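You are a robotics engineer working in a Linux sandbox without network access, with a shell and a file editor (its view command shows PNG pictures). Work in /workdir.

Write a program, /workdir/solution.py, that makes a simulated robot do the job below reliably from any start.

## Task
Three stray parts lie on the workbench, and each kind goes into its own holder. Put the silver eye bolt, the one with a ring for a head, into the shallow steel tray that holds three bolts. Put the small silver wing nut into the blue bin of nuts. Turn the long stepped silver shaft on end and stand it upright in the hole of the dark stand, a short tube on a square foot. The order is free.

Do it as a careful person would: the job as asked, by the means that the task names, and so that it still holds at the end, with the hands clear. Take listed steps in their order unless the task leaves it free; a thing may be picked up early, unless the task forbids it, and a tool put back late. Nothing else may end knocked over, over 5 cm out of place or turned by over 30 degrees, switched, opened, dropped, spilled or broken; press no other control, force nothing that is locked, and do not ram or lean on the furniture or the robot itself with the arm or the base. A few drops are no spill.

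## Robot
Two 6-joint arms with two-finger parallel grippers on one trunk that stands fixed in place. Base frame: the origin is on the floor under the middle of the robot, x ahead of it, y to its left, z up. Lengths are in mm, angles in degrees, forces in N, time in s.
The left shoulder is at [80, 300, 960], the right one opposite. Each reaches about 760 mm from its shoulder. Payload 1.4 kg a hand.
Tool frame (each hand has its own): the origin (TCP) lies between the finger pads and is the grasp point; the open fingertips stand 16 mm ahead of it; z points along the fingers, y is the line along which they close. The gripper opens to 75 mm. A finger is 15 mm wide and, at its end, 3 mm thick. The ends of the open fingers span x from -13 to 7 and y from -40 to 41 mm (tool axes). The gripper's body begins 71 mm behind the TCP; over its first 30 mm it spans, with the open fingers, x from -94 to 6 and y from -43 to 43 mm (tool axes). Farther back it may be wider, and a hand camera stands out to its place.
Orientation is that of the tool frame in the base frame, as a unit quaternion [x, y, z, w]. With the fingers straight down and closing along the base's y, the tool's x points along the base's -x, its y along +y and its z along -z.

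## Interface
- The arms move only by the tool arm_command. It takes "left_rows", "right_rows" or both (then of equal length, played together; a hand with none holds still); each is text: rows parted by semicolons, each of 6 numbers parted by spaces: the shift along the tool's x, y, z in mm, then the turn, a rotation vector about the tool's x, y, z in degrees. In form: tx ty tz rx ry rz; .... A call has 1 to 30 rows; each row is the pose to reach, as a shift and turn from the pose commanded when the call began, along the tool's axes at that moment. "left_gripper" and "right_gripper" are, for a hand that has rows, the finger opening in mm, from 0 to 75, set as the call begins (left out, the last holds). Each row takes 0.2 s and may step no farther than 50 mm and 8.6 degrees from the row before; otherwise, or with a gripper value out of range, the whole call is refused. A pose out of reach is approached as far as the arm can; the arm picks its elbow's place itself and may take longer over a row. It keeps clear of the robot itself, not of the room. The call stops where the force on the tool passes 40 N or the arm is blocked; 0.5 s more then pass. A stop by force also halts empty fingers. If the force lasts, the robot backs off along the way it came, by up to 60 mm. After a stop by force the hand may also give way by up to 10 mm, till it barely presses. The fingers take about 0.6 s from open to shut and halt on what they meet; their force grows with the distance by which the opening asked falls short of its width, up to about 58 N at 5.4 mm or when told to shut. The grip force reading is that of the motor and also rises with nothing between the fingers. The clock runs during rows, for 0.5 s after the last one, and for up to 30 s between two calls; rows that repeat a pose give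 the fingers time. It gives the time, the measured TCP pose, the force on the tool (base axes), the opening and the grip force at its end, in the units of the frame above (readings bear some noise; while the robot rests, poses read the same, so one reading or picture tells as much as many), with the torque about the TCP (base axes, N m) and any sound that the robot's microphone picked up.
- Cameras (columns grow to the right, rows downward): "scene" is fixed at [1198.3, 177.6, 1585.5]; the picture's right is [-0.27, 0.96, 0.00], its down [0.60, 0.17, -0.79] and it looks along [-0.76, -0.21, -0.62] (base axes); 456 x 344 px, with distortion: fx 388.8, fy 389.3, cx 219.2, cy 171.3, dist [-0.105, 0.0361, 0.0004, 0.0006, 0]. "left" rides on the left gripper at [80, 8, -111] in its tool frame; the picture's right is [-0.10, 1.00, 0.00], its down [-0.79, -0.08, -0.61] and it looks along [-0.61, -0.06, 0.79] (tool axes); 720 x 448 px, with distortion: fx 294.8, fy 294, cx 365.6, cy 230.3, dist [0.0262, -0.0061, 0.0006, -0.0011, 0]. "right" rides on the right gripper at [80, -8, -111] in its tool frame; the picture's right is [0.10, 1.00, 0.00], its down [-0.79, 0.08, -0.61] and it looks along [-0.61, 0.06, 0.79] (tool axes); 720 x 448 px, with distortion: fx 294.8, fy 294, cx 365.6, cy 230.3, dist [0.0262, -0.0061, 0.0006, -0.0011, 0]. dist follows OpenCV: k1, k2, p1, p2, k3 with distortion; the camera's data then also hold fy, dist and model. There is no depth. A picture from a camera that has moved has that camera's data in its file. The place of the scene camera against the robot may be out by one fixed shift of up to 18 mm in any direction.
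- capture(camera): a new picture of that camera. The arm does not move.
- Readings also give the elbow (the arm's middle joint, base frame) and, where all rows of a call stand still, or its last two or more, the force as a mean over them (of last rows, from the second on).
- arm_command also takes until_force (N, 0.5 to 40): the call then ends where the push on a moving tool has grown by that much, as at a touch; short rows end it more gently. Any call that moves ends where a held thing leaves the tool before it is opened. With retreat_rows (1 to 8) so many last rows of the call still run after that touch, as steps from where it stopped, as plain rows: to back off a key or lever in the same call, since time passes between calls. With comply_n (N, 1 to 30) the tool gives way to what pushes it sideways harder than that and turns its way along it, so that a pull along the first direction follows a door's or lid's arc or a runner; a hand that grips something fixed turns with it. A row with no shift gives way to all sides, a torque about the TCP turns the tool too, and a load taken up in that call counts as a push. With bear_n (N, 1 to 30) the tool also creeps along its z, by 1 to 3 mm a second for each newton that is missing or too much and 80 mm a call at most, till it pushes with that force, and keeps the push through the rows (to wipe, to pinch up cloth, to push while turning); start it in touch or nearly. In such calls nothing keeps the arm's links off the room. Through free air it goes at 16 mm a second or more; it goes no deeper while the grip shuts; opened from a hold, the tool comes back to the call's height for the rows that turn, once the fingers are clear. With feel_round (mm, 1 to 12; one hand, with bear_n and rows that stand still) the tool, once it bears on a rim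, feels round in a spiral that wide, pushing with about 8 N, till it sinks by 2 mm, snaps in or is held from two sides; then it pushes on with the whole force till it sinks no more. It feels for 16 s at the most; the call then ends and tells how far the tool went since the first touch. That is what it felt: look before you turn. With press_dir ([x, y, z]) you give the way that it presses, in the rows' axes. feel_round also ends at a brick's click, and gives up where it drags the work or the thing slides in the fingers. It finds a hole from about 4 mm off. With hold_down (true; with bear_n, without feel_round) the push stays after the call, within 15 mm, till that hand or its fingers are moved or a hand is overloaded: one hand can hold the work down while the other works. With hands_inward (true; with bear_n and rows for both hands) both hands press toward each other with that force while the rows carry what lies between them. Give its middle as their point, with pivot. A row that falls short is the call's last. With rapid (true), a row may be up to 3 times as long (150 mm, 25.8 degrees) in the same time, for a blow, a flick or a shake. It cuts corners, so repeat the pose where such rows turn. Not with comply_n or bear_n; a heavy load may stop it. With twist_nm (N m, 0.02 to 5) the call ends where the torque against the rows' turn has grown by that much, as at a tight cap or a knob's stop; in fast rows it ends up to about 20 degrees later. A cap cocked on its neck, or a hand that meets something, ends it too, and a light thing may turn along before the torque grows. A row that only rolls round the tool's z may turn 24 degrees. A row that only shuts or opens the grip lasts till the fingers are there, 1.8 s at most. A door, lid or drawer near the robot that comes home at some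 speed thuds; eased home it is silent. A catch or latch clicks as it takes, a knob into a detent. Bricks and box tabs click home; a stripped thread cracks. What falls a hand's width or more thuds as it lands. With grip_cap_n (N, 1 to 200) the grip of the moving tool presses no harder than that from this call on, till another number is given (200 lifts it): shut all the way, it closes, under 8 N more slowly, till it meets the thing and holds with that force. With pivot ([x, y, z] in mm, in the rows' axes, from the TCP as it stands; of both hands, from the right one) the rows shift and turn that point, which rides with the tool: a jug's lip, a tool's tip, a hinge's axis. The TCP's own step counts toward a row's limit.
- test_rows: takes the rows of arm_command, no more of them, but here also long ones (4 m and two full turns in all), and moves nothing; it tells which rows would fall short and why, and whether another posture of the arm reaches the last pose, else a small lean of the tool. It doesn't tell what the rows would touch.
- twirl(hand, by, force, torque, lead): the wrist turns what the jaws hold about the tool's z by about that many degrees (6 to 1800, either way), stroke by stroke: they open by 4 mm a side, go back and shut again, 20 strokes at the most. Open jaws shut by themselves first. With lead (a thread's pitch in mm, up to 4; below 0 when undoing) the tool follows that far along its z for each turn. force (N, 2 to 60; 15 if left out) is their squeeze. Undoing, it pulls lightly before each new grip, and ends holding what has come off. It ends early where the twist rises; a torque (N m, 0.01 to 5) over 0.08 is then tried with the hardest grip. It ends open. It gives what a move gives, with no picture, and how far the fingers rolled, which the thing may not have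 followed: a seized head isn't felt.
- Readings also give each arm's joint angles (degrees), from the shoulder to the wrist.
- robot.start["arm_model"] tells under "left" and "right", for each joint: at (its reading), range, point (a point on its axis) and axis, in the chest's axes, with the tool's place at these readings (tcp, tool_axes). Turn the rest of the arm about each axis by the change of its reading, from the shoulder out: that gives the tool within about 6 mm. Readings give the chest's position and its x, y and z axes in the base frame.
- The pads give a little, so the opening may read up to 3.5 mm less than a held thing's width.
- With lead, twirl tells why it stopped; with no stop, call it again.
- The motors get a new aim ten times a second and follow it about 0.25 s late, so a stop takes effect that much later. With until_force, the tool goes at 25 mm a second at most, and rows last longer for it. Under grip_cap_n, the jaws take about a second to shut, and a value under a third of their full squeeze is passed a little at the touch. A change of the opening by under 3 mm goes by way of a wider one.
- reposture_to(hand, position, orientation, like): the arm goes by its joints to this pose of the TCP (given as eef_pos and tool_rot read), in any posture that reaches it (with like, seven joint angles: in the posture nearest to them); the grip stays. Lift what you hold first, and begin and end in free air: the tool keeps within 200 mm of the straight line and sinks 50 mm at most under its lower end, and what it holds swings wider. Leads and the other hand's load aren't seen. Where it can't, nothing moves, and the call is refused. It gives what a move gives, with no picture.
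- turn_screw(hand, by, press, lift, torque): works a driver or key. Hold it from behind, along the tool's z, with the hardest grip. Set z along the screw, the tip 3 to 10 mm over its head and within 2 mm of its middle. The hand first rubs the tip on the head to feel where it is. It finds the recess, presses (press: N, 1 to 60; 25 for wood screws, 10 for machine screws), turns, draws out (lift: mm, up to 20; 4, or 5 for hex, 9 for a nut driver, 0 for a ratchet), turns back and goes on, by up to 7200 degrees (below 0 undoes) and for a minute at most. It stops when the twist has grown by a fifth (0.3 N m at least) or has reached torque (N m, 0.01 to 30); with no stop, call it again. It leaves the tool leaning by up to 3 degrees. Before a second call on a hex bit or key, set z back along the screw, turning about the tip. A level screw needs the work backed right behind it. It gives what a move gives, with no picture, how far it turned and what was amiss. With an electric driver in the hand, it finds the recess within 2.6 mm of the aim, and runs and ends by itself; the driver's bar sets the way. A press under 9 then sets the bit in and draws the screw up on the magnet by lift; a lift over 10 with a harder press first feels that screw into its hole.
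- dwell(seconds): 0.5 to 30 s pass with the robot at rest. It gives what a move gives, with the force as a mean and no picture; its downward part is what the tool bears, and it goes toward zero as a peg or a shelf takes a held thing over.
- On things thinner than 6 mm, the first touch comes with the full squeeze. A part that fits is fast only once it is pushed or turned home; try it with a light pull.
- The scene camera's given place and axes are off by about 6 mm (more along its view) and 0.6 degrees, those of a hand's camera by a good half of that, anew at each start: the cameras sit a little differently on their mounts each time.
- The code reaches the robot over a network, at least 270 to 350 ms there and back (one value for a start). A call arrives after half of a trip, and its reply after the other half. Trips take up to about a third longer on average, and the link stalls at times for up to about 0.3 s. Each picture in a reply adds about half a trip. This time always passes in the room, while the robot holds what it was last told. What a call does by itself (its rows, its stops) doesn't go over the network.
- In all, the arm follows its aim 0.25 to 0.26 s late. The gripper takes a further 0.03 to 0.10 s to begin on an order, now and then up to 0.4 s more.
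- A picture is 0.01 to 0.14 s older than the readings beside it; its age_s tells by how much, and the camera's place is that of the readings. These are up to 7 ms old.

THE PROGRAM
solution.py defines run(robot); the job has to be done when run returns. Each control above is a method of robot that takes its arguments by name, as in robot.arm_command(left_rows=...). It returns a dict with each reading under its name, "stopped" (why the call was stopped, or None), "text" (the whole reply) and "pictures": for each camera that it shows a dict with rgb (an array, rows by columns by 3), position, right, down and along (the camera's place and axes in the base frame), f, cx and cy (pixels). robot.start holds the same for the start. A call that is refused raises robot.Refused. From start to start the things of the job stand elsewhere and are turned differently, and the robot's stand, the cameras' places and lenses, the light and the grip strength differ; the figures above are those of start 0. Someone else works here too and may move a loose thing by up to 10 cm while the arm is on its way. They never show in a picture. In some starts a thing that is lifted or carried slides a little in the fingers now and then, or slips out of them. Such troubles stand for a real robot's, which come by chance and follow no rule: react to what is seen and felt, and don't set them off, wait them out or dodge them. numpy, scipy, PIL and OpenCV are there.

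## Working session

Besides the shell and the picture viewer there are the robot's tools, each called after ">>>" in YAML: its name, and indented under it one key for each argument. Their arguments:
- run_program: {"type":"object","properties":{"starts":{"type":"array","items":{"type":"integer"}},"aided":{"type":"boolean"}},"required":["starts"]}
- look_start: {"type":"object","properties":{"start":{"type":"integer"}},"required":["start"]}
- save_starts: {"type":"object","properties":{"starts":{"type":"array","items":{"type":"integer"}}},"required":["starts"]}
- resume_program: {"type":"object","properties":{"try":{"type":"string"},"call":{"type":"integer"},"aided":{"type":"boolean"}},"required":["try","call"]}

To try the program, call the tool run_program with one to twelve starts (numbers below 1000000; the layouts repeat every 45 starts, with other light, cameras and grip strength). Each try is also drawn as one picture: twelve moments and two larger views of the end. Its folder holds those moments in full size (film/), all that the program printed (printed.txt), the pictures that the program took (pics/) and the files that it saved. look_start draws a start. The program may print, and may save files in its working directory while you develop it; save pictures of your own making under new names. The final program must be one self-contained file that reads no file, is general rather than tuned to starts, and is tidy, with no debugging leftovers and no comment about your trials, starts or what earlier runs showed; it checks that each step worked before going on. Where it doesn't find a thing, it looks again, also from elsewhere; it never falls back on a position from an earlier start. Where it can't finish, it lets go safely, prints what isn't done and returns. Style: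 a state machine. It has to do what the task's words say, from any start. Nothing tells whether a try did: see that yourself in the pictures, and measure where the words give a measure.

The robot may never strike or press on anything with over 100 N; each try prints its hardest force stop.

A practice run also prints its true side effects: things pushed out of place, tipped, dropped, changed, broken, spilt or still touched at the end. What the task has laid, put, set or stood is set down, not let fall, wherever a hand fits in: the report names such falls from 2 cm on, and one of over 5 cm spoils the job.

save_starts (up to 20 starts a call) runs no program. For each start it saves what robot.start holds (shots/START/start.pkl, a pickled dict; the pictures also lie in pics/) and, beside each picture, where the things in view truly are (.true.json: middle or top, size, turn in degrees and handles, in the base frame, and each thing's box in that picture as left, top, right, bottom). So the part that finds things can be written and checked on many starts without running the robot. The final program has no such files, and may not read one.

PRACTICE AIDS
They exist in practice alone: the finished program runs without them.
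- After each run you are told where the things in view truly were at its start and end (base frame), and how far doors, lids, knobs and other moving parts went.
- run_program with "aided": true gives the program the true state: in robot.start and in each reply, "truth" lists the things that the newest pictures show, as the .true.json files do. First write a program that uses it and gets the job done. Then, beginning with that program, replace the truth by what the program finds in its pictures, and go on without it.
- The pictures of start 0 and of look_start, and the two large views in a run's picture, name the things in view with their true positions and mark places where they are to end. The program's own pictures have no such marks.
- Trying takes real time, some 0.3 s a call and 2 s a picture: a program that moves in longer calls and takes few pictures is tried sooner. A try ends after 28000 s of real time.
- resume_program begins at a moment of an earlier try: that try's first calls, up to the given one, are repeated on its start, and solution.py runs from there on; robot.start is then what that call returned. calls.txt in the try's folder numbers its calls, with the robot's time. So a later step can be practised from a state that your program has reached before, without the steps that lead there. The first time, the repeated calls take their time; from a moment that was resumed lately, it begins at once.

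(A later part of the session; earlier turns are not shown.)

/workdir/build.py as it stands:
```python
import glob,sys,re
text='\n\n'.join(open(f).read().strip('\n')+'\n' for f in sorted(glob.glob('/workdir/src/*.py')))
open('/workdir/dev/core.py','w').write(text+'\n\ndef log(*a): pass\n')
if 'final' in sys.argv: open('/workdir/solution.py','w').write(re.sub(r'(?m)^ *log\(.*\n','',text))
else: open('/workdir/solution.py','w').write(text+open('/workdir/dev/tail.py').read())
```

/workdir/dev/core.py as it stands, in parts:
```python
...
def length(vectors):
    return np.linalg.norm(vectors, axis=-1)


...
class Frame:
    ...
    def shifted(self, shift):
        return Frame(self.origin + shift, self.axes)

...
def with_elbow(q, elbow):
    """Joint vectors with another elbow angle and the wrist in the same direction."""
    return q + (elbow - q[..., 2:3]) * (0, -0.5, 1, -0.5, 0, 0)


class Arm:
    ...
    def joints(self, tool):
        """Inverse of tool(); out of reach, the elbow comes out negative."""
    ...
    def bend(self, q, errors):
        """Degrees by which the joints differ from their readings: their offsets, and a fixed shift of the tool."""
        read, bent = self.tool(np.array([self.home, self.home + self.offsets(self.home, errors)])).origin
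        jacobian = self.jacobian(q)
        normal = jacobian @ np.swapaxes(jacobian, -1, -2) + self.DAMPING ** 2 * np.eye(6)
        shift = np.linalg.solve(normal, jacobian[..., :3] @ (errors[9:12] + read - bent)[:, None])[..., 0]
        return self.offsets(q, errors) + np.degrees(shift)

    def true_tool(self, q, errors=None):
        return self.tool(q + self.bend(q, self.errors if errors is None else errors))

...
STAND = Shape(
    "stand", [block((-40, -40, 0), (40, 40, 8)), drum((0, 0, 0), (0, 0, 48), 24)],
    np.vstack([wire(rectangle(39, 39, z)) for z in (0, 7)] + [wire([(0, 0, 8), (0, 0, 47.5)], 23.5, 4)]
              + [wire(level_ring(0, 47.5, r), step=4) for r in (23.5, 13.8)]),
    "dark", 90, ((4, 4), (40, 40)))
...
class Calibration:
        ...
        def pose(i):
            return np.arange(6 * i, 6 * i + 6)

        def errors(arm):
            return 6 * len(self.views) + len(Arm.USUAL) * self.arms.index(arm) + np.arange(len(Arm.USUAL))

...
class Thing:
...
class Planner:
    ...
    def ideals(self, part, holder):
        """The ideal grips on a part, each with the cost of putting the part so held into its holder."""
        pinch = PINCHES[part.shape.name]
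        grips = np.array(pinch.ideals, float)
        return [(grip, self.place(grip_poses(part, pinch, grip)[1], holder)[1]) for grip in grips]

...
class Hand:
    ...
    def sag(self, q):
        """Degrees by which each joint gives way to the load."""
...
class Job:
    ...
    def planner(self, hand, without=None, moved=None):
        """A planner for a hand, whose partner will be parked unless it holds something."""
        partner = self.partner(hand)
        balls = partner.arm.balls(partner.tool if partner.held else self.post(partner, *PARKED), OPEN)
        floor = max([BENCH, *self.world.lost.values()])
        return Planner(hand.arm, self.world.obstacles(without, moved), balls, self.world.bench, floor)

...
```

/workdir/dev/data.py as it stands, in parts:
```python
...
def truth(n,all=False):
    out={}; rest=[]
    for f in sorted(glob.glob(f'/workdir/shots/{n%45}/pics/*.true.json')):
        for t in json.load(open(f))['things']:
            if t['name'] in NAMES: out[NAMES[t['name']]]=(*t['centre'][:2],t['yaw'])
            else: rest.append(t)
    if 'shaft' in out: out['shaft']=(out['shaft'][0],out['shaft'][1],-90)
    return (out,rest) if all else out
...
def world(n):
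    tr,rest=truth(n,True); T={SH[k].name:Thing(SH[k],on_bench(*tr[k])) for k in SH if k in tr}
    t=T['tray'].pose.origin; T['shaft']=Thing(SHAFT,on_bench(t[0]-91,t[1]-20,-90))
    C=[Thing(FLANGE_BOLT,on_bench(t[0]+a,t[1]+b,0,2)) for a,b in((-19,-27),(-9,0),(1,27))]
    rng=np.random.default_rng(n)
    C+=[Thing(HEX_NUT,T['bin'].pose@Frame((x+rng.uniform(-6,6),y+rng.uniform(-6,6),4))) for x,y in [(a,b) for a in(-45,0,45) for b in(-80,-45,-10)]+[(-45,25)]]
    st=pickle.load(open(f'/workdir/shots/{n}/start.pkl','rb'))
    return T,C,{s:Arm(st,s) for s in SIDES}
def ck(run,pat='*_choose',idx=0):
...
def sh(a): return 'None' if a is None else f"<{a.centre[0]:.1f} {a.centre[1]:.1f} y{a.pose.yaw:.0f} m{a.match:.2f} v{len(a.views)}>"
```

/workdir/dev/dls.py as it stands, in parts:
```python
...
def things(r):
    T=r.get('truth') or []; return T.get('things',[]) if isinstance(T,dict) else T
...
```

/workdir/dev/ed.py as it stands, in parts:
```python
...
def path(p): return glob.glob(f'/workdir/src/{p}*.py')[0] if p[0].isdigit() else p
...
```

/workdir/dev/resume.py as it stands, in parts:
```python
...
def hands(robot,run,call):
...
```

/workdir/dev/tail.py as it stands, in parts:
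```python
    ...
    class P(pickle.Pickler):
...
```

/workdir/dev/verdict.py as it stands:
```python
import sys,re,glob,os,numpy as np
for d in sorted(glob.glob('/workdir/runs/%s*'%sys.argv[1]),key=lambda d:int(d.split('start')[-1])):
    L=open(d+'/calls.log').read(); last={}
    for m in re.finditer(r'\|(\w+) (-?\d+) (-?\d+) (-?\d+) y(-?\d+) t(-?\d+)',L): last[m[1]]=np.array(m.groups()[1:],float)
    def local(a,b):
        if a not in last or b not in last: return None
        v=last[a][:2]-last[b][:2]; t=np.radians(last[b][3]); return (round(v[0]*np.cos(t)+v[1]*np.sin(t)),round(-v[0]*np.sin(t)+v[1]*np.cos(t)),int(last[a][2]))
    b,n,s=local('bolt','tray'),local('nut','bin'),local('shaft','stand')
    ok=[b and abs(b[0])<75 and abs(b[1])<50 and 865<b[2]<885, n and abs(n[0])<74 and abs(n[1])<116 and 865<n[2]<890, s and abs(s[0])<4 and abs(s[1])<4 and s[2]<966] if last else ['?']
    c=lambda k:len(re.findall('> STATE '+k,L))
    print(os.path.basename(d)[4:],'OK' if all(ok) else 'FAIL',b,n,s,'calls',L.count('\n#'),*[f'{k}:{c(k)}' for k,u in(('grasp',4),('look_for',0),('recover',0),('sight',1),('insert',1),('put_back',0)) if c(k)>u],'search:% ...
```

```bash
cd /workdir; python dev/verdict.py 023; dev/st 023_start62 | grep -vE "unmoved|route|found|held" | sed -n '/plan shaft/,$p' | cut -c1-130 | head -70; dev/py - <<'E'
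from data import *
for r in sorted(glob.glob('/workdir/runs/02[0-3]_*'))+sorted(glob.glob('/workdir/runs/019_*')):
    r=os.path.basename(r); j=ck(r,'*_choose',-1); print(r[4:],[round(h.arm.errors[3],1) for h in j.hands],end=' | ')
E
```

```text
start45 OK (53, -2, 868) (-27, -4, 874) (1, 1, 963) calls 360 grasp:6 look_for:2 recover:1 insert:4 search:2 drops ['5', '18']  
start46 OK (44, -1, 868) (-6, 59, 874) (-1, 0, 963) calls 185 search:0 drops ['6', '2']  
start47 OK (42, -1, 868) (21, 70, 874) (0, 1, 963) calls 209 insert:2 search:0 drops ['6', '2']  
start48 OK (44, -1, 868) (-32, -83, 874) (0, 1, 963) calls 207 search:0 drops ['9', '4']  
start49 OK (42, -1, 868) (-22, -6, 874) (-1, 1, 963) calls 311 grasp:5 insert:3 search:0 drops ['8', '5']  
start50 OK (43, -1, 868) (6, 80, 874) (1, 0, 963) calls 190 search:0 drops ['7', '1']  
start51 OK (36, -2, 868) (0, 54, 874) (1, 0, 963) calls 173 search:0 drops ['9', '1']  
start52 OK (44, -2, 868) (26, 69, 869) (1, 0, 963) calls 179 search:0 drops ['6', '2']  
start58 OK (44, -2, 868) (29, 69, 876) (-1, 0, 963) calls 191 search:1 drops ['3', '5']  
start62 FAIL (43, 1, 868) (-14, -72, 874) (-94, -259, 876) calls 404 grasp:8 look_for:2 sight:2 put_back:2 search:2 drops ['7', '5']  
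> STATE plan shaft
> direct left None inf
> shift left 29.27 left [71.4 0.3 27. 4.9 0. -12.6 -75.6 0.5] 3.28
> width 25.00
> STATE drag shaft
> STATE let_lie shaft
> lies <514.6 153.2 876 y-88 m0.34 v3>
> STATE plan shaft
> direct left [-8.6 179.8 1.8 -6.4 6.3 169.1 -5.3 11.5] 24.63
> width 32.00
> STATE raise_shaft shaft
> stand [168.5 -6.8 10.9] 21.80
> STATE sight shaft
> hanging 0.25 [-5.8 0.6 -6.7 0.3 0.7 0. ]
> stand [169. 13.7 9.6] 171.51
> STATE put_back shaft
> STATE set_aside shaft
> STATE let_lie shaft
> lies <518.1 161.1 876 y-88 m0.30 v3>
> STATE plan shaft
> direct left [-1.1 179. 0.5 -6. 6.6 168. 15.5 9.2] 36.73
> shift left 29.87 left [62.3 179.1 -17.5 -0.8 0. 0.6 -10.7 1.5] 1.22
> width 31.30
> STATE look_for shaft
> search shaft <518.9 161.6 876 y-88 m0.36 v3>
> STATE plan shaft
> direct left [-1.9 179.7 1.2 -6.7 7.1 168.8 -6.7 12.1] 30.78
> width 32.50
> STATE raise_shaft shaft
> stand [168.7 8.3 11.3] 27.58
> STATE sight shaft
> hanging 0.29 [-6.5 0.6 -6.1 0.6 0.9 0.1]
> stand [169.2 4.5 11.4] 175.98
> STATE put_back shaft
> STATE set_aside shaft
> STATE let_lie shaft
> lies <522.0 165.9 876 y-87 m0.30 v3>
> STATE plan shaft
> direct left [-2.9 1. 37.1 2.1 2.1 210.5 11.2 8.9] 536.83
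> shift left 30.61 left [60.7 180.8 -16.3 -0.8 0. -3. -16. 1.1] 1.29
> width 31.10
> STATE look_for shaft
> search shaft <522.5 166.0 876 y-86 m0.37 v3>
> STATE plan shaft
> STATE finish None
start18 [np.float64(1.9), np.float64(-5.5)] | start20 [np.float64(-1.7), np.float64(-2.3)] | start21 [np.float64(0.1), np.float64(3.0)] | start22 [np.float64(5.8), np.float64(3.2)] | start23 [np.float64(2.9), np.float64(6.1)] | start24 [np.float64(1.2), np.float64(0.1)] | start25 [np.float64(-1.3), np.float64(3.4)] | start27 [np.float64(-0.6), np.float64(2.9)] | start28 [np.float64(-2.3), np.float64(2.6)] | start29 [np.float64(0.3), np.float64(-1.8)] | start30 [np.float64(-2.1), np.float64(0.7)] | start31 [np.float64(2.5), np.float64(3.5)] | start33 [np.float64(1.5), np.float64(-3.0)] | start34 [np.float64(-3.5), np.float64(3.5)] | start35 [np.float64(0.7), np.float64(2.5)] | start36 [np.float64(1.7), np.float64(-0.5)] | start11 [np.float64(-0.7), np.float64(2.7)] | start17 [np.float64(-6.3), np.float64(0.8)] | start19 [np.float64(-0.6), np.float64(-1.4)] | start30 [np.float64(-2.5), np.float64(0.4)] | start31 [np.float64(2.7), np.float64(3.4)] | start37 [np.float64(2.5), np.float64(1.0)] | start38 [np.float64(-1.1), np.float64(2.6)] | start39 [np.float64(1.6), np.float64(1.9)] | start45 [np.float64(-2.6), np.float64(2.5)] | start46 [np.float64(1.7), np.float64(-1.8)] | start47 [np.float64(1.2), np.float64(0.7)] | start48 [np.float64(-3.9), np.float64(-4.7)] | start49 [np.float64(-0.5), np.float64(-1.7)] | start50 [np.float64(3.1), np.float64(3.8)] | start51 [np.float64(0.8), np.float64(-0.6)] | start52 [np.float64(2.4), np.float64(2.2)] | start58 [np.float64(3.2), np.float64(-1.0)] | start62 [np.float64(-6.4), np.float64(0.8)] | start10 [np.float64(4.0), np.float64(0.5)] | start12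 [np.float64(0.7), np.float64(-1.7)] | start14 [np.float64(1.6), np.float64(1.6)] | start15 [np.float64(0.6), np.float64(-3.7)] | start16 [np.float64(2.9), np.float64(-0.8)] | start26 [np.float64(3.4), np.float64(0.3)] | start8 [np.float64(-0.2), np.float64(0.3)] | start9 [np.float64(-0.9), np.float64(-1.7)] | 
```

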